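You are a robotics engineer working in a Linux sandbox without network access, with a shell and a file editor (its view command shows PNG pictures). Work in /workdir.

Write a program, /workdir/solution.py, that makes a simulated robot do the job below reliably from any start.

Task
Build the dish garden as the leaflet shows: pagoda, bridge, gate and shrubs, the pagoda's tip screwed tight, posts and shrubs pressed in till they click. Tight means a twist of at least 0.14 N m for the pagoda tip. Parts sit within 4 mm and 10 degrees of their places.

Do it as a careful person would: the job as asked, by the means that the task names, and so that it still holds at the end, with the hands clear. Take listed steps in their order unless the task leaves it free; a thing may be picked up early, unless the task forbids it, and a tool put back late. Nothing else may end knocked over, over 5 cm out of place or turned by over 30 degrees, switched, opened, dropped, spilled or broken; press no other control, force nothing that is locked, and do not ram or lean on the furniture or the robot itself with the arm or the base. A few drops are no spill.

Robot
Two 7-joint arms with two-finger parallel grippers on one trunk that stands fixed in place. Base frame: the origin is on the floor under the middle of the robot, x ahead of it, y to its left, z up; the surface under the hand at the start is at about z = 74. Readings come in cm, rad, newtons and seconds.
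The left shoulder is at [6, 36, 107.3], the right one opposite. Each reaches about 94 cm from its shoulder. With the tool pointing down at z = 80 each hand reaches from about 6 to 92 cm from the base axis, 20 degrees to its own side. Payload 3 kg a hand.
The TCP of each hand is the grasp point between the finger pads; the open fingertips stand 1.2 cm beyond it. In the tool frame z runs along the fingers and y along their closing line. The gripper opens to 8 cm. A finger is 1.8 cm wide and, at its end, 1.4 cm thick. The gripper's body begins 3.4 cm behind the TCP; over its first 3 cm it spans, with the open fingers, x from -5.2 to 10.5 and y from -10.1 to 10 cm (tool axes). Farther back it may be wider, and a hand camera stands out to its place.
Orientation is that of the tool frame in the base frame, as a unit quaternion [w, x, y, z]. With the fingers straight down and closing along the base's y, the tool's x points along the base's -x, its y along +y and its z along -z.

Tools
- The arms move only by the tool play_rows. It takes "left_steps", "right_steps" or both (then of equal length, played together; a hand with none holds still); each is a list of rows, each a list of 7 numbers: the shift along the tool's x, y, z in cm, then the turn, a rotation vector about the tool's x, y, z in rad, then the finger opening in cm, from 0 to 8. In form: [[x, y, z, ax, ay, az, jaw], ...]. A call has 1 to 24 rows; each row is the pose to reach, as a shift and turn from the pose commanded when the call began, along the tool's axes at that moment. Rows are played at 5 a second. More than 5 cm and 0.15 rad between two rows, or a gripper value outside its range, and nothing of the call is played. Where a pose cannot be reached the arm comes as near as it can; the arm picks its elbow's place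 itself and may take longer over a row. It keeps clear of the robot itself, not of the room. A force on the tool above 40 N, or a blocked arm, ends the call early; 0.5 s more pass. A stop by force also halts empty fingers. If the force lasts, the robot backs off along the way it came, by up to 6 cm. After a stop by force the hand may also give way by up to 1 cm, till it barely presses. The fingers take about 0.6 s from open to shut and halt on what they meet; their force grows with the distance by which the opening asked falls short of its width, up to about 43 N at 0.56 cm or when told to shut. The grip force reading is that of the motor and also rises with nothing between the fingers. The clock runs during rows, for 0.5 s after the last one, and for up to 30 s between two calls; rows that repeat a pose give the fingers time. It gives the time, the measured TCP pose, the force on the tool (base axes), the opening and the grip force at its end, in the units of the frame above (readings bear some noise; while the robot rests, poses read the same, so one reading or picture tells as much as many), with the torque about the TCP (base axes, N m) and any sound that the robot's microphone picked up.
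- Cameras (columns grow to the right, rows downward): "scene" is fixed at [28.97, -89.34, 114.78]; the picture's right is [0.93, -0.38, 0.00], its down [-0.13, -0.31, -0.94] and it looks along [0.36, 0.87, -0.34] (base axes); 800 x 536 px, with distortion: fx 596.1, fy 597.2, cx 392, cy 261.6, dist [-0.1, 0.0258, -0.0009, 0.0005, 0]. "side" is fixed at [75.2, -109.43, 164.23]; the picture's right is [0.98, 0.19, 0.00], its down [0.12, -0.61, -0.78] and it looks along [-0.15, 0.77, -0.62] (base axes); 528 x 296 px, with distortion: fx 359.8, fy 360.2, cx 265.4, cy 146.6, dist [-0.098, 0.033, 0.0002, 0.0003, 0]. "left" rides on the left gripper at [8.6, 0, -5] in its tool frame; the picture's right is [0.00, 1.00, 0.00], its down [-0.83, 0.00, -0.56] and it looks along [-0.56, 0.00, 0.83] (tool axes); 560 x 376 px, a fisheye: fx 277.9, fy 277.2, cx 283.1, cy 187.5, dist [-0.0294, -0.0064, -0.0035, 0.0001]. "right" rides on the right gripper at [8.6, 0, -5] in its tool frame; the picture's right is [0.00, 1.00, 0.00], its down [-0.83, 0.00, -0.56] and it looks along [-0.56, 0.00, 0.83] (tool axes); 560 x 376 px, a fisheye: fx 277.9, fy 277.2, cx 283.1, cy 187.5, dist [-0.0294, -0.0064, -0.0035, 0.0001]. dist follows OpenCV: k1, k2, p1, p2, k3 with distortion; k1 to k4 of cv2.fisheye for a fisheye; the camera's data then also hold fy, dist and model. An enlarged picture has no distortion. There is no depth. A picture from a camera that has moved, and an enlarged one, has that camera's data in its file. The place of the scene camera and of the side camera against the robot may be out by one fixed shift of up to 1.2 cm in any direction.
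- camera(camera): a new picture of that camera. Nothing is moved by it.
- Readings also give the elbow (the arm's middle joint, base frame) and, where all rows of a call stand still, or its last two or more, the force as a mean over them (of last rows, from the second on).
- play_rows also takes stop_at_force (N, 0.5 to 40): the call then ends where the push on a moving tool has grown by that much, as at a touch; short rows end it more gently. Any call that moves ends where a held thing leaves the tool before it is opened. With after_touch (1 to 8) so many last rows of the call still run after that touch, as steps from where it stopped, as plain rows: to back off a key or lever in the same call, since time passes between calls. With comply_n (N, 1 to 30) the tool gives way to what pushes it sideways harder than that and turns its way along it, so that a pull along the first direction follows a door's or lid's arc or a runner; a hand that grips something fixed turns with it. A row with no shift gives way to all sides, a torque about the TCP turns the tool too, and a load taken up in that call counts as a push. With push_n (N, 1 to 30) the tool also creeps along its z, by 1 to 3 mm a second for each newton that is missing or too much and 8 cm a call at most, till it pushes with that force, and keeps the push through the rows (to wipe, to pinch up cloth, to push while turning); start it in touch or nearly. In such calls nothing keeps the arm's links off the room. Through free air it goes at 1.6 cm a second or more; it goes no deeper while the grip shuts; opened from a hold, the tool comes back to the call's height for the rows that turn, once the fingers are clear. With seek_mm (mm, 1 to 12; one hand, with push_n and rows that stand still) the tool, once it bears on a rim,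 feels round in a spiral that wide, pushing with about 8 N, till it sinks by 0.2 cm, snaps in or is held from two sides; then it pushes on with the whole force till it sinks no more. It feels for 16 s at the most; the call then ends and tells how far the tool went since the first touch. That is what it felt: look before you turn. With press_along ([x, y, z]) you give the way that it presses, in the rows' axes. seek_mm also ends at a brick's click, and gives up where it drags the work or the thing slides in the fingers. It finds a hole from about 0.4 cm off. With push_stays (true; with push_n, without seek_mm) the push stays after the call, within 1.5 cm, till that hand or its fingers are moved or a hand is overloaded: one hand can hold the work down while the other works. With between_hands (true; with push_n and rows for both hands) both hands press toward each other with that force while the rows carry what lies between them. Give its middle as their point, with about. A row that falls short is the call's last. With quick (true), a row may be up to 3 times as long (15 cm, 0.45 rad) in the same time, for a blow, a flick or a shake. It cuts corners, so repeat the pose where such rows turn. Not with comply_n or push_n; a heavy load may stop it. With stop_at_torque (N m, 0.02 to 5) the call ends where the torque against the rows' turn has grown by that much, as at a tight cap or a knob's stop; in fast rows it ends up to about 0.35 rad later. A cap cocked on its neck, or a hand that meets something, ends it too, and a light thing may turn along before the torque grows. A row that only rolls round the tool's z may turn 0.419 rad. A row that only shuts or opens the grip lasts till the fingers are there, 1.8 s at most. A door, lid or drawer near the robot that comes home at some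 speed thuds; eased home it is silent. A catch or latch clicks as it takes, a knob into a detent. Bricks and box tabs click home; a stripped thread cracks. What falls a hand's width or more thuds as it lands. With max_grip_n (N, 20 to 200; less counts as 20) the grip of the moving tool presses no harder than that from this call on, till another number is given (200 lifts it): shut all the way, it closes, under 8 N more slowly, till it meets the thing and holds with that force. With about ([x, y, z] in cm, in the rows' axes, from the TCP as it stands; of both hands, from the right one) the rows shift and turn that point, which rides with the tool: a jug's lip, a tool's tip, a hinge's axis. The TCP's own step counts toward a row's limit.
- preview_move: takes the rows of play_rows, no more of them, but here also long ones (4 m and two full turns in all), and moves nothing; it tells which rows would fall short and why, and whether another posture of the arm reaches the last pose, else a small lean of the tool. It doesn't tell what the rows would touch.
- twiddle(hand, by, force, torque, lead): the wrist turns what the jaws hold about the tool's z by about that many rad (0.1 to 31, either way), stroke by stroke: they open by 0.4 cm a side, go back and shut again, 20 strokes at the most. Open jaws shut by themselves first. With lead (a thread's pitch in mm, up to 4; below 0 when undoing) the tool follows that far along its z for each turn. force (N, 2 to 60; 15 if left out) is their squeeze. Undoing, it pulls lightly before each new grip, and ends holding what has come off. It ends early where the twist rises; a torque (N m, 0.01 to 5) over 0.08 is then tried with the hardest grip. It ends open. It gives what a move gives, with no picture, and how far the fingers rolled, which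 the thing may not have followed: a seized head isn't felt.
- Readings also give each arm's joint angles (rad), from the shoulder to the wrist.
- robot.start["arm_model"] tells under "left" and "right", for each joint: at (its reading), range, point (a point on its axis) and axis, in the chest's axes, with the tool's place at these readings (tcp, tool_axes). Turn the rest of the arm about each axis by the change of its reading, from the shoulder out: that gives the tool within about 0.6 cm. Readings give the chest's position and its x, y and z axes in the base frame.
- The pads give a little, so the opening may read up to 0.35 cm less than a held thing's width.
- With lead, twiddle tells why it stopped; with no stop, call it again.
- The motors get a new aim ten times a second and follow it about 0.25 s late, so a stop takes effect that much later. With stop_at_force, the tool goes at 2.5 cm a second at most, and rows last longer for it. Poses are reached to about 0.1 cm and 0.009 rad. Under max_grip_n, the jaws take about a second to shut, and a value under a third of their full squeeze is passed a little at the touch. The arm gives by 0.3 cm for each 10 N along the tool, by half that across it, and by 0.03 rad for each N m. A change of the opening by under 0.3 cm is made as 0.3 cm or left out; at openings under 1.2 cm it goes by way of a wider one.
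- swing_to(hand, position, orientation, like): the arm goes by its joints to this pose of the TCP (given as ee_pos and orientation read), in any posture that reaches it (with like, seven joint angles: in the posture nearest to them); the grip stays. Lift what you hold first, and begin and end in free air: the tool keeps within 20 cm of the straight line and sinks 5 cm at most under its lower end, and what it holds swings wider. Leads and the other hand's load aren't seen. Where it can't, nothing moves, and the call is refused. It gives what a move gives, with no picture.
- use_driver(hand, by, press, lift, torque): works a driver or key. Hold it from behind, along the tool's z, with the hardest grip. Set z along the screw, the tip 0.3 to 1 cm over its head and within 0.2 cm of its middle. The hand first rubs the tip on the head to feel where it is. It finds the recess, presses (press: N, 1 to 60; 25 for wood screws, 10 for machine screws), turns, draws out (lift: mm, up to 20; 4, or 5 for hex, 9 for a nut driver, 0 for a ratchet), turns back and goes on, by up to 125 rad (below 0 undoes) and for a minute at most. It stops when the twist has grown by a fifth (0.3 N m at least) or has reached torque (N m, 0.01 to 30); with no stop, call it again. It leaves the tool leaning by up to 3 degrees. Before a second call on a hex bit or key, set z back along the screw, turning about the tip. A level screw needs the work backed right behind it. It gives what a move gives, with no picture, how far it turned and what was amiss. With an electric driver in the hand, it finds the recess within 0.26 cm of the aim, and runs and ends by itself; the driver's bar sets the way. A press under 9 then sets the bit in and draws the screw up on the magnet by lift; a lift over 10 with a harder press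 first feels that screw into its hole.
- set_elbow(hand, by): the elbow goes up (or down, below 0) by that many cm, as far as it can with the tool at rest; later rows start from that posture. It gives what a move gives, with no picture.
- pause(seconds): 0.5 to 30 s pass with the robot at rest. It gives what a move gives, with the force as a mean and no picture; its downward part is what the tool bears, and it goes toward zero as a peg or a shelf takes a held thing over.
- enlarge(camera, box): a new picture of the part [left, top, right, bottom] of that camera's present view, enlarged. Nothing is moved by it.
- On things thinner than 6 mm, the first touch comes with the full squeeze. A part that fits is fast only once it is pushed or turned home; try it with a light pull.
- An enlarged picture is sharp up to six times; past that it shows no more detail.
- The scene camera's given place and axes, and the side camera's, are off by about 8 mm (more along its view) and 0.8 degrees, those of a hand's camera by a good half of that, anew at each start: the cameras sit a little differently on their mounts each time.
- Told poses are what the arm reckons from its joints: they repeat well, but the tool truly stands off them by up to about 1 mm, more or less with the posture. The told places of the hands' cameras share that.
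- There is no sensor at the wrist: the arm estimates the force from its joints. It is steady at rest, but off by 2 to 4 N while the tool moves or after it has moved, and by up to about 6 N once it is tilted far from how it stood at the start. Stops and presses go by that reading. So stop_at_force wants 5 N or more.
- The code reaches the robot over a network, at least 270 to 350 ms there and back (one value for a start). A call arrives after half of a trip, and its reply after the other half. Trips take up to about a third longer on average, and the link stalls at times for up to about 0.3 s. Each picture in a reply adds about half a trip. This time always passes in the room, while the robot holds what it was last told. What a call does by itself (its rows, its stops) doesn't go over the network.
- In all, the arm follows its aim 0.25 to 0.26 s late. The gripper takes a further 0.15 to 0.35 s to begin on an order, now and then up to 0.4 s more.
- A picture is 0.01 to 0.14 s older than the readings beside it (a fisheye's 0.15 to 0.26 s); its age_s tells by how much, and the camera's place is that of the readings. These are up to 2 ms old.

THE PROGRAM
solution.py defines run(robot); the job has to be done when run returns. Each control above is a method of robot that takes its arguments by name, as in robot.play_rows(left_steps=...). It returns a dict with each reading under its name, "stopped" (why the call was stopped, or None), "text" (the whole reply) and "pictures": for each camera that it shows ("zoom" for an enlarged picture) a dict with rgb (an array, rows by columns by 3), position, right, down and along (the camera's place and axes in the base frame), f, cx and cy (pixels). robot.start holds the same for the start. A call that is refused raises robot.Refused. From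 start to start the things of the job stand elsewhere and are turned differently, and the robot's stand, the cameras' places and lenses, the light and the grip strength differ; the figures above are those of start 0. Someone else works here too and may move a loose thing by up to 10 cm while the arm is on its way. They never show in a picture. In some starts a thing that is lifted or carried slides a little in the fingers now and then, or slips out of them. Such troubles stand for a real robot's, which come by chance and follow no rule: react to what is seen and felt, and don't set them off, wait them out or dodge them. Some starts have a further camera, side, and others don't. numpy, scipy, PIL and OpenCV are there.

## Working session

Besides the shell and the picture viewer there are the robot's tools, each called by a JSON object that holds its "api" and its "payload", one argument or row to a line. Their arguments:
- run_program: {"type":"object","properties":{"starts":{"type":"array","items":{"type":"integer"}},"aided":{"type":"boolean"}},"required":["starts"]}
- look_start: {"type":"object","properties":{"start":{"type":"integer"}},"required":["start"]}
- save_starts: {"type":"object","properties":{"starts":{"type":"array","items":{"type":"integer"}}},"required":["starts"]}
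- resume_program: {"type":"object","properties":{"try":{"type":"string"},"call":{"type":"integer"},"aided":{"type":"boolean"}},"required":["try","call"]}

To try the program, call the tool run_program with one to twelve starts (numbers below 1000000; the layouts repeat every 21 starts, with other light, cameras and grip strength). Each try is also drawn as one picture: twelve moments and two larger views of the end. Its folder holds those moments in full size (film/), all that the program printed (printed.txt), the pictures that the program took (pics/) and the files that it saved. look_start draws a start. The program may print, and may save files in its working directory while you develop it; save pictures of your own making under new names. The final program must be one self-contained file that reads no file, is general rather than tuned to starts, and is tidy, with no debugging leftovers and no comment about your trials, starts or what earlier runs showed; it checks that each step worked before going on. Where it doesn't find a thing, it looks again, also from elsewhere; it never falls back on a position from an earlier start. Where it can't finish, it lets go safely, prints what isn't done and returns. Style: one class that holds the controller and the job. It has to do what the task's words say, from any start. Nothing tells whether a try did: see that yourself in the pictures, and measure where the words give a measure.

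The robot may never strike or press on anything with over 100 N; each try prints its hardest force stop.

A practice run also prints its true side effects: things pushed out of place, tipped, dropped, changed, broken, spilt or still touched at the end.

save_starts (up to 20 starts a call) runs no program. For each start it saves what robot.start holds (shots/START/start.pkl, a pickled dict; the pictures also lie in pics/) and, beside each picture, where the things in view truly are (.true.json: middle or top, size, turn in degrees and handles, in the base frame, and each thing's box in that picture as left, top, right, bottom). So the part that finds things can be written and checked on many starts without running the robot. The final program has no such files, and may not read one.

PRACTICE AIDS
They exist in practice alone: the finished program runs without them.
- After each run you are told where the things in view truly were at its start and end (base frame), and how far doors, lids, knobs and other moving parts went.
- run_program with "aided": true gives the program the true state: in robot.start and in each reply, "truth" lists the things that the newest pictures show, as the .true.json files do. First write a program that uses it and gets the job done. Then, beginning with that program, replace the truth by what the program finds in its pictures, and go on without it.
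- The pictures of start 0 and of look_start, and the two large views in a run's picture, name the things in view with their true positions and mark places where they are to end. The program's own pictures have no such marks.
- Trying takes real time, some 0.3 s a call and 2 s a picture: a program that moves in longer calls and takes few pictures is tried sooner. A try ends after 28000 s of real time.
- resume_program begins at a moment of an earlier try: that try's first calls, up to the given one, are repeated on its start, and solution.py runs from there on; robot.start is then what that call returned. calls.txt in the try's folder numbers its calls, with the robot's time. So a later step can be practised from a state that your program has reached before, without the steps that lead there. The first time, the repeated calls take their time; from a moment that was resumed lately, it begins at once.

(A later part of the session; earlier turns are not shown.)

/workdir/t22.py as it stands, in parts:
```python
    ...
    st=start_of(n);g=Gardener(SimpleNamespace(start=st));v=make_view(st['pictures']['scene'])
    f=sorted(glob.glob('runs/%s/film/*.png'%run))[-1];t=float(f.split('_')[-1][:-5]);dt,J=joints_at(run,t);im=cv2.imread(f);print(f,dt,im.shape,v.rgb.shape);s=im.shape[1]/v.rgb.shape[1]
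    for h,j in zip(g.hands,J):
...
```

{"api": "run_program", "payload": {
  "starts": [228,229,230,231,232,233,234,235,236,237,238,368]
}}

```text
start 228: the program ran to its end; ended at 1433 s after 525 calls; force stops 0; side effects: none; picture: runs/065_start228/film.png
truly, at the start (base frame, cm): garden dish middle [71.4, 4.0, 82.4], turned -88.0 degrees; pagoda plinth middle [74.6, -43.6, 75.7], turned -97.0 degrees; large roof middle [83.7, -28.1, 75.0], turned 173.0 degrees; large storey middle [62.0, -15.9, 74.9], turned -101.0 degrees; medium roof middle [69.7, -30.7, 74.9], turned -11.0 degrees; small storey middle [44.5, -13.6, 74.8], turned -23.0 degrees; small roof middle [61.5, -23.3, 74.8], turned 155.0 degrees; bridge railing middle [74.5, 38.0, 78.0], turned -90.0 degrees; bridge railing middle [74.5, 27.0, 78.0], turned -90.0 degrees; bridge deck middle [52.5, 1.9, 75.2], turned 180.0 degrees; gate lintel middle [89.5, 31.9, 74.7], turned -163.0 degrees; pagoda tip middle [75.9, -20.7, 75.1], turned -30.0 degrees; gate post middle [67.5, 36.5, 79.2], turned 90.0 degrees; gate post middle [67.5, 30.5, 79.2], turned 90.0 degrees; green shrub middle [91.6, 44.1, 75.9], turned -12.0 degrees; red shrub middle [55.5, 44.0, 75.9], turned -64.0 degrees
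truly, at the end (base frame, cm): garden dish middle [71.4, 4.0, 82.4], turned -88.0 degrees; pagoda plinth middle [75.7, -4.3, 78.9], turned 92.0 degrees; large roof middle [75.7, -4.4, 81.6], turned -178.0 degrees; large storey middle [75.7, -4.4, 83.6], turned -178.0 degrees; medium roof middle [75.7, -4.3, 85.4], turned -178.0 degrees; small storey middle [75.7, -4.3, 87.2], turned -178.0 degrees; small roof middle [75.8, -4.3, 88.8], turned 2.0 degrees; bridge railing middle [66.1, 4.7, 80.2], turned -88.0 degrees; bridge railing middle [69.5, 4.9, 80.2], turned 92.0 degrees; bridge deck middle [67.8, 4.8, 78.4], turned -88.0 degrees; gate lintel middle [67.7, 13.8, 84.5], turned 92.0 degrees; pagoda tip middle [75.7, -4.4, 91.5], turned 112.0 degrees; gate post middle [64.5, 13.8, 80.5], turned -179.0 degrees; gate post middle [70.7, 14.0, 80.5], turned -27.0 degrees; green shrub middle [66.3, -7.0, 79.1], turned 106.0 degrees; red shrub middle [77.2, 6.2, 79.1], turned -16.0 degrees
The dish garden is built.

start 229: the program ran to its end; ended at 1488 s after 541 calls; force stops 0; side effects: none; picture: runs/065_start229/film.png
truly, at the start (base frame, cm): garden dish middle [72.0, 0.5, 82.4], turned -91.0 degrees; pagoda plinth middle [75.8, -33.5, 75.7], turned 165.0 degrees; large roof middle [79.0, -43.5, 75.0], turned -38.0 degrees; large storey middle [45.2, -11.0, 74.9], turned 104.0 degrees; medium roof middle [72.0, -25.0, 74.9], turned 85.0 degrees; small storey middle [70.4, -18.7, 74.8], turned 109.0 degrees; small roof middle [65.8, -38.2, 74.8], turned 25.0 degrees; bridge railing middle [74.5, 38.0, 78.0], turned -90.0 degrees; bridge railing middle [74.5, 27.0, 78.0], turned -90.0 degrees; bridge deck middle [50.3,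 0.0, 75.2], turned 152.0 degrees; gate lintel middle [49.4, 14.0, 74.7], turned 158.0 degrees; pagoda tip middle [59.4, -20.3, 75.1], turned -35.0 degrees; gate post middle [67.5, 36.5, 79.2], turned 90.0 degrees; gate post middle [67.5, 30.5, 79.2], turned 90.0 degrees; green shrub middle [91.2, 46.4, 75.9], turned 2.0 degrees; red shrub middle [70.2, 19.2, 75.9], turned -112.0 degrees
truly, at the end (base frame, cm): garden dish middle [72.1, 0.5, 82.4], turned -91.0 degrees; pagoda plinth middle [75.9, -8.1, 78.9], turned -1.0 degrees; large roof middle [75.8, -8.1, 81.6], turned -1.0 degrees; large storey middle [75.8, -8.1, 83.6], turned -91.0 degrees; medium roof middle [75.8, -8.1, 85.4], turned 89.0 degrees; small storey middle [75.9, -8.1, 87.2], turned 88.0 degrees; small roof middle [75.9, -8.1, 88.8], turned 178.0 degrees; bridge railing middle [66.9, 1.4, 80.2], turned -91.0 degrees; bridge railing middle [70.3, 1.4, 80.2], turned 89.0 degrees; bridge deck middle [68.6, 1.5, 78.4], turned -91.0 degrees; gate lintel middle [68.8, 10.5, 84.5], turned -91.0 degrees; pagoda tip middle [75.9, -8.1, 91.5], turned 103.0 degrees; gate post middle [71.9, 10.5, 80.5], turned 118.0 degrees; gate post middle [65.7, 10.6, 80.5], turned -32.0 degrees; green shrub middle [66.3, -10.2, 79.1], turned 120.0 degrees; red shrub middle [77.9, 2.4, 79.1], turned -16.0 degrees
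Trying again: the post slipped out of the fingers.
Trying again: the post is not in its place.
The dish garden is built.

start 230: the program ran to its end; ended at 1295 s after 510 calls; force stops 0; side effects: none; picture: runs/065_start230/film.png
truly, at the start (base frame, cm): garden dish middle [71.6, 2.7, 82.4], turned -89.0 degrees; pagoda plinth middle [71.6, -27.2, 75.7], turned 100.0 degrees; large roof middle [48.9, -27.9, 75.0], turned -113.0 degrees; large storey middle [54.1, -20.3, 74.9], turned -113.0 degrees; medium roof middle [49.1, -11.1, 74.9], turned -126.0 degrees; small storey middle [92.0, -36.0, 74.8], turned -38.0 degrees; small roof middle [79.3, -35.6, 74.8], turned 74.0 degrees; bridge railing middle [64.3, 41.4, 78.0], turned -93.0 degrees; bridge railing middle [63.7, 30.5, 78.0], turned -93.0 degrees; bridge deck middle [50.6, 2.3, 75.2], turned -102.0 degrees; gate lintel middle [41.3, 7.2, 74.7], turned -42.0 degrees; pagoda tip middle [57.1, -7.9, 75.1], turned 110.0 degrees; gate post middle [57.2, 40.3, 79.2], turned 87.0 degrees; gate post middle [56.9, 34.3, 79.2], turned 87.0 degrees; green shrub middle [78.8, 38.8, 75.9], turned -76.0 degrees; red shrub middle [90.0, 31.0, 75.9], turned 0.0 degrees
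truly, at the end (base frame, cm): garden dish middle [71.6, 2.7, 82.4], turned -89.0 degrees; pagoda plinth middle [75.6, -5.7, 78.9], turned 91.0 degrees; large roof middle [75.7, -5.7, 81.6], turned -179.0 degrees; large storey middle [75.7, -5.8, 83.6], turned 91.0 degrees; medium roof middle [75.6, -5.8, 85.4], turned 91.0 degrees; small storey middle [75.7, -5.8, 87.2], turned 0.0 degrees; small roof middle [75.7, -5.7, 88.8], turned -90.0 degrees; bridge railing middle [66.4, 3.6, 80.2], turned -89.0 degrees; bridge railing middle [69.7, 3.6, 80.2], turned 91.0 degrees; bridge deck middle [68.1, 3.6, 78.4], turned -89.0 degrees; gate lintel middle [68.1, 12.6, 84.5], turned -89.0 degrees; pagoda tip middle [75.7, -5.8, 91.5], turned 110.0 degrees; gate post middle [71.1, 12.7, 80.5], turned -13.0 degrees; gate post middle [64.9, 12.6, 80.5], turned 135.0 degrees; green shrub middle [77.5, 12.7, 79.1], turned 16.0 degrees; red shrub middle [77.4, 4.7, 79.1], turned 1.0 degrees
The dish garden is built.

start 231: the program ran to its end; ended at 1393 s after 516 calls; force stops 0; side effects: none; picture: runs/065_start231/film.png
truly, at the start (base frame, cm): garden dish middle [68.6, -2.4, 82.4], turned -91.0 degrees; pagoda plinth middle [64.4, -32.6, 75.7], turned 146.0 degrees; large roof middle [90.1, -35.2, 75.0], turned 176.0 degrees; large storey middle [75.7, -33.7, 74.9], turned -83.0 degrees; medium roof middle [45.0, -28.4, 74.9], turned -12.0 degrees; small storey middle [40.7, -6.8, 74.8], turned -167.0 degrees; small roof middle [68.9, -45.4, 74.8], turned -165.0 degrees; bridge railing middle [67.4, 39.1, 78.0], turned -97.0 degrees; bridge railing middle [66.0, 28.1, 78.0], turned -97.0 degrees; bridge deck middle [47.7, -20.8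, 75.2], turned 177.0 degrees; gate lintel middle [49.7, -0.1, 74.7], turned 164.0 degrees; pagoda tip middle [72.2, -23.4, 75.1], turned 1.0 degrees; gate post middle [60.3, 38.4, 79.2], turned 83.0 degrees; gate post middle [59.5, 32.5, 79.2], turned 83.0 degrees; green shrub middle [90.1, 25.0, 75.9], turned 106.0 degrees; red shrub middle [56.6, 41.1, 76.3], turned -148.0 degrees
truly, at the end (base frame, cm): garden dish middle [68.6, -2.4, 82.4], turned -91.0 degrees; pagoda plinth middle [72.4, -11.0, 78.9], turned -91.0 degrees; large roof middle [72.4, -11.0, 81.6], turned 89.0 degrees; large storey middle [72.4, -10.9, 83.6], turned 89.0 degrees; medium roof middle [72.4, -11.0, 85.4], turned 178.0 degrees; small storey middle [72.4, -10.9, 87.2], turned -91.0 degrees; small roof middle [72.3, -11.0, 88.8], turned 178.0 degrees; bridge railing middle [63.4, -1.4, 80.2], turned -91.0 degrees; bridge railing middle [66.7, -1.5, 80.2], turned 89.0 degrees; bridge deck middle [65.0, -1.4, 78.4], turned -91.0 degrees; gate lintel middle [65.3, 7.6, 84.5], turned -91.0 degrees; pagoda tip middle [72.4, -11.0, 91.5], turned -50.0 degrees; gate post middle [62.2, 7.7, 80.5], turned -33.0 degrees; gate post middle [68.4, 7.6, 80.5], turned -47.0 degrees; green shrub middle [62.8, -13.1, 79.1], turned 103.0 degrees; red shrub middle [74.4, -0.5, 79.1], turned -32.0 degrees
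The dish garden is built.

start 232: the program ran to its end; ended at 1310 s after 496 calls; force stops 0; side effects: none; picture: runs/065_start232/film.png
truly, at the start (base frame, cm): garden dish middle [69.0, -2.8, 82.4], turned -89.0 degrees; pagoda plinth middle [78.0, -35.0, 75.7], turned -6.0 degrees; large roof middle [68.3, -28.0, 75.0], turned 139.0 degrees; large storey middle [77.9, -43.6, 74.9], turned 61.0 degrees; medium roof middle [60.0, -53.1, 74.9], turned -151.0 degrees; small storey middle [65.4, -41.1, 74.8], turned 113.0 degrees; small roof middle [82.7, -54.6, 74.8], turned 101.0 degrees; bridge railing middle [74.5, 33.0, 78.0], turned -90.0 degrees; bridge railing middle [74.5, 22.0, 78.0], turned -90.0 degrees; bridge deck middle [47.0, -22.8, 75.2], turned -139.0 degrees; gate lintel middle [49.0, 4.8, 74.7], turned -50.0 degrees; pagoda tip middle [44.2, -4.3, 75.1], turned 42.0 degrees; gate post middle [67.5, 31.5, 79.2], turned 90.0 degrees; gate post middle [67.5, 25.5, 79.2], turned 90.0 degrees; green shrub middle [86.3, 45.5, 75.9], turned -161.0 degrees; red shrub middle [54.3, 20.5, 75.9], turned -49.0 degrees
truly, at the end (base frame, cm): garden dish middle [69.0, -2.9, 82.4], turned -89.0 degrees; pagoda plinth middle [73.1, -11.3, 78.9], turned -180.0 degrees; large roof middle [73.1, -11.3, 81.6], turned -89.0 degrees; large storey middle [73.1, -11.3, 83.6], turned -89.0 degrees; medium roof middle [73.1, -11.3, 85.4], turned 1.0 degrees; small storey middle [73.0, -11.3, 87.2], turned -180.0 degrees; small roof middle [73.0, -11.3, 88.8], turned -90.0 degrees; bridge railing middle [63.7, -1.9, 80.2], turned -89.0 degrees; bridge railing middle [67.1, -1.9, 80.2], turned 91.0 degrees; bridge deck middle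 [65.4, -1.9, 78.4], turned -89.0 degrees; gate lintel middle [65.4, 7.2, 84.5], turned -89.0 degrees; pagoda tip middle [73.1, -11.3, 91.5], turned 39.0 degrees; gate post middle [68.5, 7.1, 80.5], turned 58.0 degrees; gate post middle [62.3, 7.1, 80.5], turned 163.0 degrees; green shrub middle [74.9, 7.2, 79.1], turned 1.0 degrees; red shrub middle [74.8, -0.8, 79.1], turned -29.0 degrees
Trying again: the tip was not caught.
The dish garden is built.

start 233: the program ran to its end; ended at 1564 s after 550 calls; force stops 0; side effects: none; picture: runs/065_start233/film.png
truly, at the start (base frame, cm): garden dish middle [71.0, 2.0, 82.4], turned -90.0 degrees; pagoda plinth middle [76.1, -21.5, 75.7], turned -169.0 degrees; large roof middle [40.0, -13.3, 75.0], turned -158.0 degrees; large storey middle [56.2, -19.8, 74.9], turned -44.0 degrees; medium roof middle [51.1, -5.9, 74.9], turned -145.0 degrees; small storey middle [69.8, -30.4, 74.8], turned 38.0 degrees; small roof middle [87.6, -31.2, 74.8], turned -106.0 degrees; bridge railing middle [74.5, 38.0, 78.0], turned -90.0 degrees; bridge railing middle [74.5, 27.0, 78.0], turned -90.0 degrees; bridge deck middle [56.5, 32.8, 75.2], turned 74.0 degrees; gate lintel middle [51.5, 15.2, 74.7], turned -8.0 degrees; pagoda tip middle [65.7, -16.4, 75.1], turned -164.0 degrees; gate post middle [67.5, 36.5, 79.2], turned 90.0 degrees; gate post middle [67.5, 30.5, 79.2], turned 90.0 degrees; green shrub middle [66.6, 50.2, 75.9], turned -24.0 degrees; red shrub middle [89.5, 28.6, 75.9], turned 172.0 degrees
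truly, at the end (base frame, cm): garden dish middle [71.0, 2.0, 82.4], turned -90.0 degrees; pagoda plinth middle [74.9, -6.6, 78.9], turned 180.0 degrees; large roof middle [75.0, -6.5, 81.6], turned 90.0 degrees; large storey middle [75.0, -6.6, 83.6], turned -180.0 degrees; medium roof middle [75.0, -6.5, 85.4], turned 0.0 degrees; small storey middle [75.0, -6.6, 87.2], turned -90.0 degrees; small roof middle [75.0, -6.6, 88.8], turned -90.0 degrees; bridge railing middle [65.8, 3.0, 80.2], turned -90.0 degrees; bridge railing middle [69.1, 3.0, 80.2], turned 90.0 degrees; bridge deck middle [67.4, 3.0, 78.4], turned 90.0 degrees; gate lintel middle [67.5, 12.0, 84.5], turned -90.0 degrees; pagoda tip middle [75.0, -6.5, 91.5], turned 179.0 degrees; gate post middle [70.6, 12.0, 80.5], turned 59.0 degrees; gate post middle [64.4, 12.0, 80.5], turned -18.0 degrees; green shrub middle [77.0, 12.0, 79.1], turned 0.0 degrees; red shrub middle [76.8, 4.0, 79.1], turned -15.0 degrees
Trying again: the plinth is no longer where it was.
Trying again: the green shrub is no longer where it was.
The dish garden is built.

start 234: the program ran to its end; ended at 1478 s after 553 calls; force stops 0; side effects: none; picture: runs/065_start234/film.png
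truly, at the start (base frame, cm): garden dish middle [60.0, 1.0, 82.4], turned 178.0 degrees; pagoda plinth middle [91.5, -28.4, 75.7], turned -115.0 degrees; large roof middle [82.7, -40.3, 75.0], turned -90.0 degrees; large storey middle [64.4, -14.4, 74.9], turned 123.0 degrees; medium roof middle [73.6, -25.5, 74.9], turned -20.0 degrees; small storey middle [65.7, -26.9, 74.8], turned -104.0 degrees; small roof middle [52.0, -19.4, 74.8], turned -61.0 degrees; bridge railing middle [76.4, 41.1, 78.0], turned -68.0 degrees; bridge railing middle [80.4, 30.9, 78.0], turned -68.0 degrees; bridge deck middle [53.9, -31.0, 75.2], turned 88.0 degrees; gate lintel middle [51.4, 24.6, 74.7], turned -126.0 degrees; pagoda tip middle [73.7, -13.7, 75.1], turned -178.0 degrees; gate post middle [70.4, 37.2, 79.2], turned 112.0 degrees; gate post middle [72.6, 31.6, 79.2], turned 112.0 degrees; green shrub middle [53.1, 37.4, 75.9], turned -67.0 degrees; red shrub middle [71.8, 24.3, 76.3], turned -81.0 degrees
truly, at the end (base frame, cm): garden dish middle [60.0, 1.0, 82.4], turned 178.0 degrees; pagoda plinth middle [51.4, -2.7, 78.9], turned -2.0 degrees; large roof middle [51.4, -2.7, 81.6], turned -2.0 degrees; large storey middle [51.4, -2.7, 83.6], turned 87.0 degrees; medium roof middle [51.3, -2.7, 85.4], turned -92.0 degrees; small storey middle [51.4, -2.7, 87.2], turned 177.0 degrees; small roof middle [51.4, -2.7, 88.8], turned -93.0 degrees; bridge railing middle [61.3, 6.0, 80.2], turned 178.0 degrees; bridge railing middle [61.2, 2.6, 80.2], turned -2.0 degrees; bridge deck middle [61.2, 4.3, 78.4], turned -2.0 degrees; gate lintel middle [70.2, 4.1, 84.5], turned 178.0 degrees; pagoda tip middle [51.4, -2.7, 91.5], turned 72.0 degrees; gate post middle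 [70.0, 1.0, 80.5], turned 11.0 degrees; gate post middle [70.3, 7.2, 80.5], turned 26.0 degrees; green shrub middle [69.8, -5.4, 79.1], turned 21.0 degrees; red shrub middle [61.8, -4.9, 79.1], turned -122.0 degrees
Trying again: the plinth may not lie as it was put down.
Trying again: the large roof slipped out of the fingers.
Trying again: the large storey is no longer where it was.
Trying again: the small storey slipped out of the fingers.
Trying again: the green shrub slipped out of the fingers.
Trying again: the green shrub slipped out of the fingers.
The dish garden is built.

start 235: the program ran to its end; ended at 1315 s after 488 calls; force stops 0; side effects: none; picture: runs/065_start235/film.png
truly, at the start (base frame, cm): garden dish middle [68.5, 3.6, 82.4], turned -83.0 degrees; pagoda plinth middle [52.6, -37.5, 75.7], turned -32.0 degrees; large roof middle [78.6, -25.3, 75.0], turned 115.0 degrees; large storey middle [51.8, -23.1, 74.9], turned -42.0 degrees; medium roof middle [67.8, -29.5, 74.9], turned -96.0 degrees; small storey middle [57.6, -20.9, 74.8], turned 0.0 degrees; small roof middle [72.3, -37.7, 74.8], turned 148.0 degrees; bridge railing middle [71.9, 41.1, 78.0], turned -81.0 degrees; bridge railing middle [73.5, 30.2, 78.0], turned -81.0 degrees; bridge deck middle [49.3, -9.1, 75.2], turned -83.0 degrees; gate lintel middle [42.7, 3.5, 74.7], turned 3.0 degrees; pagoda tip middle [91.0, -26.9, 75.1], turned -90.0 degrees; gate post middle [65.2, 38.6, 79.2], turned 99.0 degrees; gate post middle [66.1, 32.6, 79.2], turned 99.0 degrees; green shrub middle [48.5, 23.2, 75.9], turned 165.0 degrees; red shrub middle [94.3, 29.2, 75.9], turned -16.0 degrees
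truly, at the end (base frame, cm): garden dish middle [68.5, 3.6, 82.4], turned -83.0 degrees; pagoda plinth middle [73.6, -4.3, 78.9], turned -83.0 degrees; large roof middle [73.6, -4.3, 81.6], turned -83.0 degrees; large storey middle [73.6, -4.3, 83.6], turned -83.0 degrees; medium roof middle [73.5, -4.4, 85.4], turned -173.0 degrees; small storey middle [73.5, -4.4, 87.2], turned 97.0 degrees; small roof middle [73.6, -4.3, 88.8], turned 7.0 degrees; bridge railing middle [63.3, 3.9, 80.2], turned -83.0 degrees; bridge railing middle [66.7, 4.3, 80.2], turned 97.0 degrees; bridge deck middle [65.0, 4.1, 78.4], turned -83.0 degrees; gate lintel middle [63.9, 13.1, 84.5], turned 97.0 degrees; pagoda tip middle [73.6, -4.3, 91.5], turned 95.0 degrees; gate post middle [66.9, 13.5, 80.5], turned 171.0 degrees; gate post middle [60.8, 12.7, 80.5], turned -128.0 degrees; green shrub middle [73.3, 14.3, 79.1], turned -38.0 degrees; red shrub middle [74.1, 6.3, 79.1], turned -38.0 degrees
The dish garden is built.

start 236: the program ran to its end; ended at 1294 s after 490 calls; force stops 0; side effects: none; picture: runs/065_start236/film.png
truly, at the start (base frame, cm): garden dish middle [71.7, -9.9, 82.4], turned -88.0 degrees; pagoda plinth middle [51.3, -28.9, 75.7], turned 89.0 degrees; large roof middle [79.5, -59.2, 75.0], turned -92.0 degrees; large storey middle [91.0, -40.2, 74.9], turned -10.0 degrees; medium roof middle [72.2, -37.9, 74.9], turned -107.0 degrees; small storey middle [49.2, -44.0, 74.8], turned -23.0 degrees; small roof middle [70.0, -51.3, 74.8], turned 34.0 degrees; bridge railing middle [74.5, 28.0, 78.0], turned -90.0 degrees; bridge railing middle [74.5, 17.0, 78.0], turned -90.0 degrees; bridge deck middle [52.0, -16.6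, 75.2], turned 66.0 degrees; gate lintel middle [47.7, 15.6, 74.7], turned -91.0 degrees; pagoda tip middle [48.2, 3.2, 75.1], turned 4.0 degrees; gate post middle [67.5, 26.5, 79.2], turned 90.0 degrees; gate post middle [67.5, 20.5, 79.2], turned 90.0 degrees; green shrub middle [71.9, 42.9, 75.9], turned -91.0 degrees; red shrub middle [81.0, 39.0, 75.9], turned 60.0 degrees
truly, at the end (base frame, cm): garden dish middle [71.7, -9.9, 82.4], turned -88.0 degrees; pagoda plinth middle [75.9, -18.3, 78.9], turned -178.0 degrees; large roof middle [75.9, -18.2, 81.6], turned -88.0 degrees; large storey middle [75.9, -18.3, 83.6], turned -178.0 degrees; medium roof middle [75.9, -18.3, 85.4], turned 92.0 degrees; small storey middle [76.0, -18.2, 87.2], turned 92.0 degrees; small roof middle [76.0, -18.2, 88.8], turned 92.0 degrees; bridge railing middle [69.9, -9.1, 80.2], turned -88.0 degrees; bridge railing middle [66.5, -9.2, 80.2], turned -88.0 degrees; bridge deck middle [68.2, -9.1, 78.4], turned 92.0 degrees; gate lintel middle [67.9, -0.1, 84.5], turned -88.0 degrees; pagoda tip middle [76.0, -18.3, 91.5], turned -114.0 degrees; gate post middle [71.0, 0.1, 80.5], turned 136.0 degrees; gate post middle [64.8, -0.1, 80.5], turned 137.0 degrees; green shrub middle [77.4, 0.3, 79.1], turned 17.0 degrees; red shrub middle [77.4, -7.7, 79.1], turned 1.0 degrees
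The dish garden is built.

start 237: the program ran to its end; ended at 1197 s after 463 calls; force stops 0; side effects: none; picture: runs/065_start237/film.png
truly, at the start (base frame, cm): garden dish middle [71.0, -1.2, 82.4], turned -89.0 degrees; pagoda plinth middle [70.1, -44.9, 75.7], turned 112.0 degrees; large roof middle [44.7, -39.5, 75.0], turned -86.0 degrees; large storey middle [75.4, -31.0, 74.9], turned -108.0 degrees; medium roof middle [63.7, -31.2, 74.9], turned 16.0 degrees; small storey middle [71.9, -37.7, 74.8], turned -122.0 degrees; small roof middle [78.3, -37.2, 74.8], turned 155.0 degrees; bridge railing middle [74.5, 33.0, 78.0], turned -90.0 degrees; bridge railing middle [74.5, 22.0, 78.0], turned -90.0 degrees; bridge deck middle [48.9, -22.2, 75.2], turned -119.0 degrees; gate lintel middle [78.5, 47.6, 74.7], turned -110.0 degrees; pagoda tip middle [59.6, -23.1, 75.1], turned -143.0 degrees; gate post middle [67.5, 31.5, 79.2], turned 90.0 degrees; gate post middle [67.5, 25.5, 79.2], turned 90.0 degrees; green shrub middle [90.3, 21.4, 75.9], turned 164.0 degrees; red shrub middle [54.9, 23.9, 75.9], turned -1.0 degrees
truly, at the end (base frame, cm): garden dish middle [70.9, -1.3, 82.4], turned -89.0 degrees; pagoda plinth middle [75.1, -9.7, 78.9], turned 1.0 degrees; large roof middle [75.1, -9.7, 81.6], turned -179.0 degrees; large storey middle [75.1, -9.7, 83.6], turned 91.0 degrees; medium roof middle [75.1, -9.7, 85.4], turned -89.0 degrees; small storey middle [75.2, -9.7, 87.2], turned 1.0 degrees; small roof middle [75.1, -9.7, 88.8], turned 1.0 degrees; bridge railing middle [65.8, -0.4, 80.2], turned -89.0 degrees; bridge railing middle [69.2, -0.3, 80.2], turned 91.0 degrees; bridge deck middle [67.5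, -0.3, 78.4], turned -89.0 degrees; gate lintel middle [67.2, 8.6, 84.5], turned -89.0 degrees; pagoda tip middle [75.1, -9.7, 91.5], turned -98.0 degrees; gate post middle [64.1, 8.6, 80.5], turned 47.0 degrees; gate post middle [70.3, 8.7, 80.5], turned 122.0 degrees; green shrub middle [65.7, -12.2, 79.1], turned 106.0 degrees; red shrub middle [76.7, 0.8, 79.1], turned -14.0 degrees
The dish garden is built.

start 238: the program ran to its end; ended at 1232 s after 487 calls; force stops 0; side effects: none; picture: runs/065_start238/film.png
truly, at the start (base frame, cm): garden dish middle [73.2, 4.5, 82.4], turned -91.0 degrees; pagoda plinth middle [49.4, -13.6, 75.7], turned -172.0 degrees; large roof middle [50.5, -31.1, 75.0], turned 62.0 degrees; large storey middle [63.6, -29.7, 74.9], turned -72.0 degrees; medium roof middle [71.5, -17.0, 74.9], turned -129.0 degrees; small storey middle [81.3, -13.7, 74.8], turned -176.0 degrees; small roof middle [57.7, -40.4, 74.8], turned 35.0 degrees; bridge railing middle [74.5, 38.0, 78.0], turned -90.0 degrees; bridge railing middle [74.5, 27.0, 78.0], turned -90.0 degrees; bridge deck middle [51.8, -3.3, 75.2], turned -66.0 degrees; gate lintel middle [55.6, 17.5, 74.7], turned 84.0 degrees; pagoda tip middle [55.4, 7.4, 75.1], turned 175.0 degrees; gate post middle [67.5, 36.5, 79.2], turned 90.0 degrees; gate post middle [67.5, 30.5, 79.2], turned 90.0 degrees; green shrub middle [76.0, 51.0, 75.9], turned 76.0 degrees; red shrub middle [86.7, 39.2, 76.3], turned 91.0 degrees
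truly, at the end (base frame, cm): garden dish middle [73.2, 4.5, 82.4], turned -91.0 degrees; pagoda plinth middle [77.0, -4.1, 78.9], turned 89.0 degrees; large roof middle [77.1, -4.1, 81.6], turned -1.0 degrees; large storey middle [77.0, -4.1, 83.6], turned 179.0 degrees; medium roof middle [77.1, -4.1, 85.4], turned 179.0 degrees; small storey middle [77.0, -4.1, 87.2], turned -92.0 degrees; small roof middle [77.0, -4.1, 88.8], turned 178.0 degrees; bridge railing middle [68.0, 5.6, 80.2], turned -91.0 degrees; bridge railing middle [71.5, 5.5, 80.2], turned 89.0 degrees; bridge deck middle [69.7, 5.5, 78.4], turned -91.0 degrees; gate lintel middle [70.1, 14.6, 84.5], turned 89.0 degrees; pagoda tip middle [77.0, -4.1, 91.5], turned 108.0 degrees; gate post middle [66.9, 14.7, 80.5], turned 135.0 degrees; gate post middle [73.1, 14.5, 80.5], turned -106.0 degrees; green shrub middle [79.5, 14.3, 79.1], turned 14.0 degrees; red shrub middle [79.1, 6.3, 79.1], turned -88.0 degrees
Trying again: the green shrub slipped out of the fingers.
The dish garden is built.

start 368: the program ran to its end; ended at 1363 s after 540 calls; force stops 0; side effects: none; picture: runs/065_start368/film.png
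truly, at the start (base frame, cm): garden dish middle [76.4, -1.1, 82.4], turned 98.0 degrees; pagoda plinth middle [54.9, -43.4, 75.7], turned -153.0 degrees; large roof middle [83.6, -23.9, 75.0], turned -177.0 degrees; large storey middle [80.0, -33.1, 74.9], turned -90.0 degrees; medium roof middle [71.7, -22.4, 74.9], turned -129.0 degrees; small storey middle [64.8, -21.8, 74.8], turned 8.0 degrees; small roof middle [90.1, -34.8, 74.8], turned 37.0 degrees; bridge railing middle [87.8, 33.6, 78.0], turned -91.0 degrees; bridge railing middle [87.7, 22.6, 78.0], turned -91.0 degrees; bridge deck middle [51.7, -22.9, 75.2], turned -130.0 degrees; gate lintel middle [50.1, -10.9, 74.7], turned -42.0 degrees; pagoda tip middle [59.7, -5.0, 75.1], turned -139.0 degrees; gate post middle [80.8, 32.1, 79.2], turned 89.0 degrees; gate post middle [80.7, 26.1, 79.2], turned 89.0 degrees; green shrub middle [83.4, 39.5, 76.3], turned 170.0 degrees; red shrub middle [70.0, 33.7, 75.9], turned 169.0 degrees
truly, at the end (base frame, cm): garden dish middle [76.3, -1.1, 82.4], turned 98.0 degrees; pagoda plinth middle [71.1, 6.7, 78.9], turned 98.0 degrees; large roof middle [71.1, 6.7, 81.6], turned -82.0 degrees; large storey middle [71.2, 6.7, 83.6], turned -83.0 degrees; medium roof middle [71.1, 6.7, 85.4], turned -172.0 degrees; small storey middle [71.1, 6.7, 87.2], turned -172.0 degrees; small roof middle [71.1, 6.7, 88.8], turned 98.0 degrees; bridge railing middle [81.5, -1.6, 80.2], turned -82.0 degrees; bridge railing middle [78.2, -2.1, 80.2], turned -82.0 degrees; bridge deck middle [79.9, -1.7, 78.4], turned 98.0 degrees; gate lintel middle [81.2, -10.6, 84.5], turned 98.0 degrees; pagoda tip middle [71.2, 6.7, 91.5], turned -123.0 degrees; gate post middle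 [84.3, -10.1, 80.5], turned 170.0 degrees; gate post middle [78.1, -11.0, 80.5], turned -38.0 degrees; green shrub middle [80.3, 10.3, 79.1], turned -7.0 degrees; red shrub middle [70.9, -3.9, 79.1], turned 114.0 degrees
The dish garden is built.
```

```bash
cd /workdir && cat > t79.py <<'E'
import sys,glob,json,cv2,numpy as np
tiles=[]
for d in sorted(glob.glob('runs/%s_start*'%sys.argv[1])):
    im=cv2.imread(sorted(glob.glob(d+'/film/*.png'))[-1]);h=cv2.cvtColor(im,cv2.COLOR_BGR2HSV)
    m=((h[...,0]>38)&(h[...,0]<75)&(h[...,1]>70)&(h[...,2]>25)).astype(np.uint8)
    s=cv2.boxFilter(m.astype(np.float32),-1,(70,40));y,x=np.unravel_index(s.argmax(),s.shape)
    t=cv2.getRectSubPix(im,(200,150),(float(x),float(y)-15));t=cv2.resize(t,(400,300),interpolation=cv2.INTER_CUBIC)
    t=np.clip(t*(125/max(60,t.mean())),0,255).astype(np.uint8);cv2.putText(t,d.split('start')[1],(5,20),0,.7,(0,255,255),2);tiles.append(t)
tiles+=[0*tiles[0]]*(-len(tiles)%3)
cv2.imwrite('v/end%s.png'%sys.argv[1],np.vstack([np.hstack(tiles[i:i+3]) for i in range(0,len(tiles),3)]))
E
python3 t79.py 065; cmp solution.py old/c14/solution_065.py
```

```text
(no output)
```

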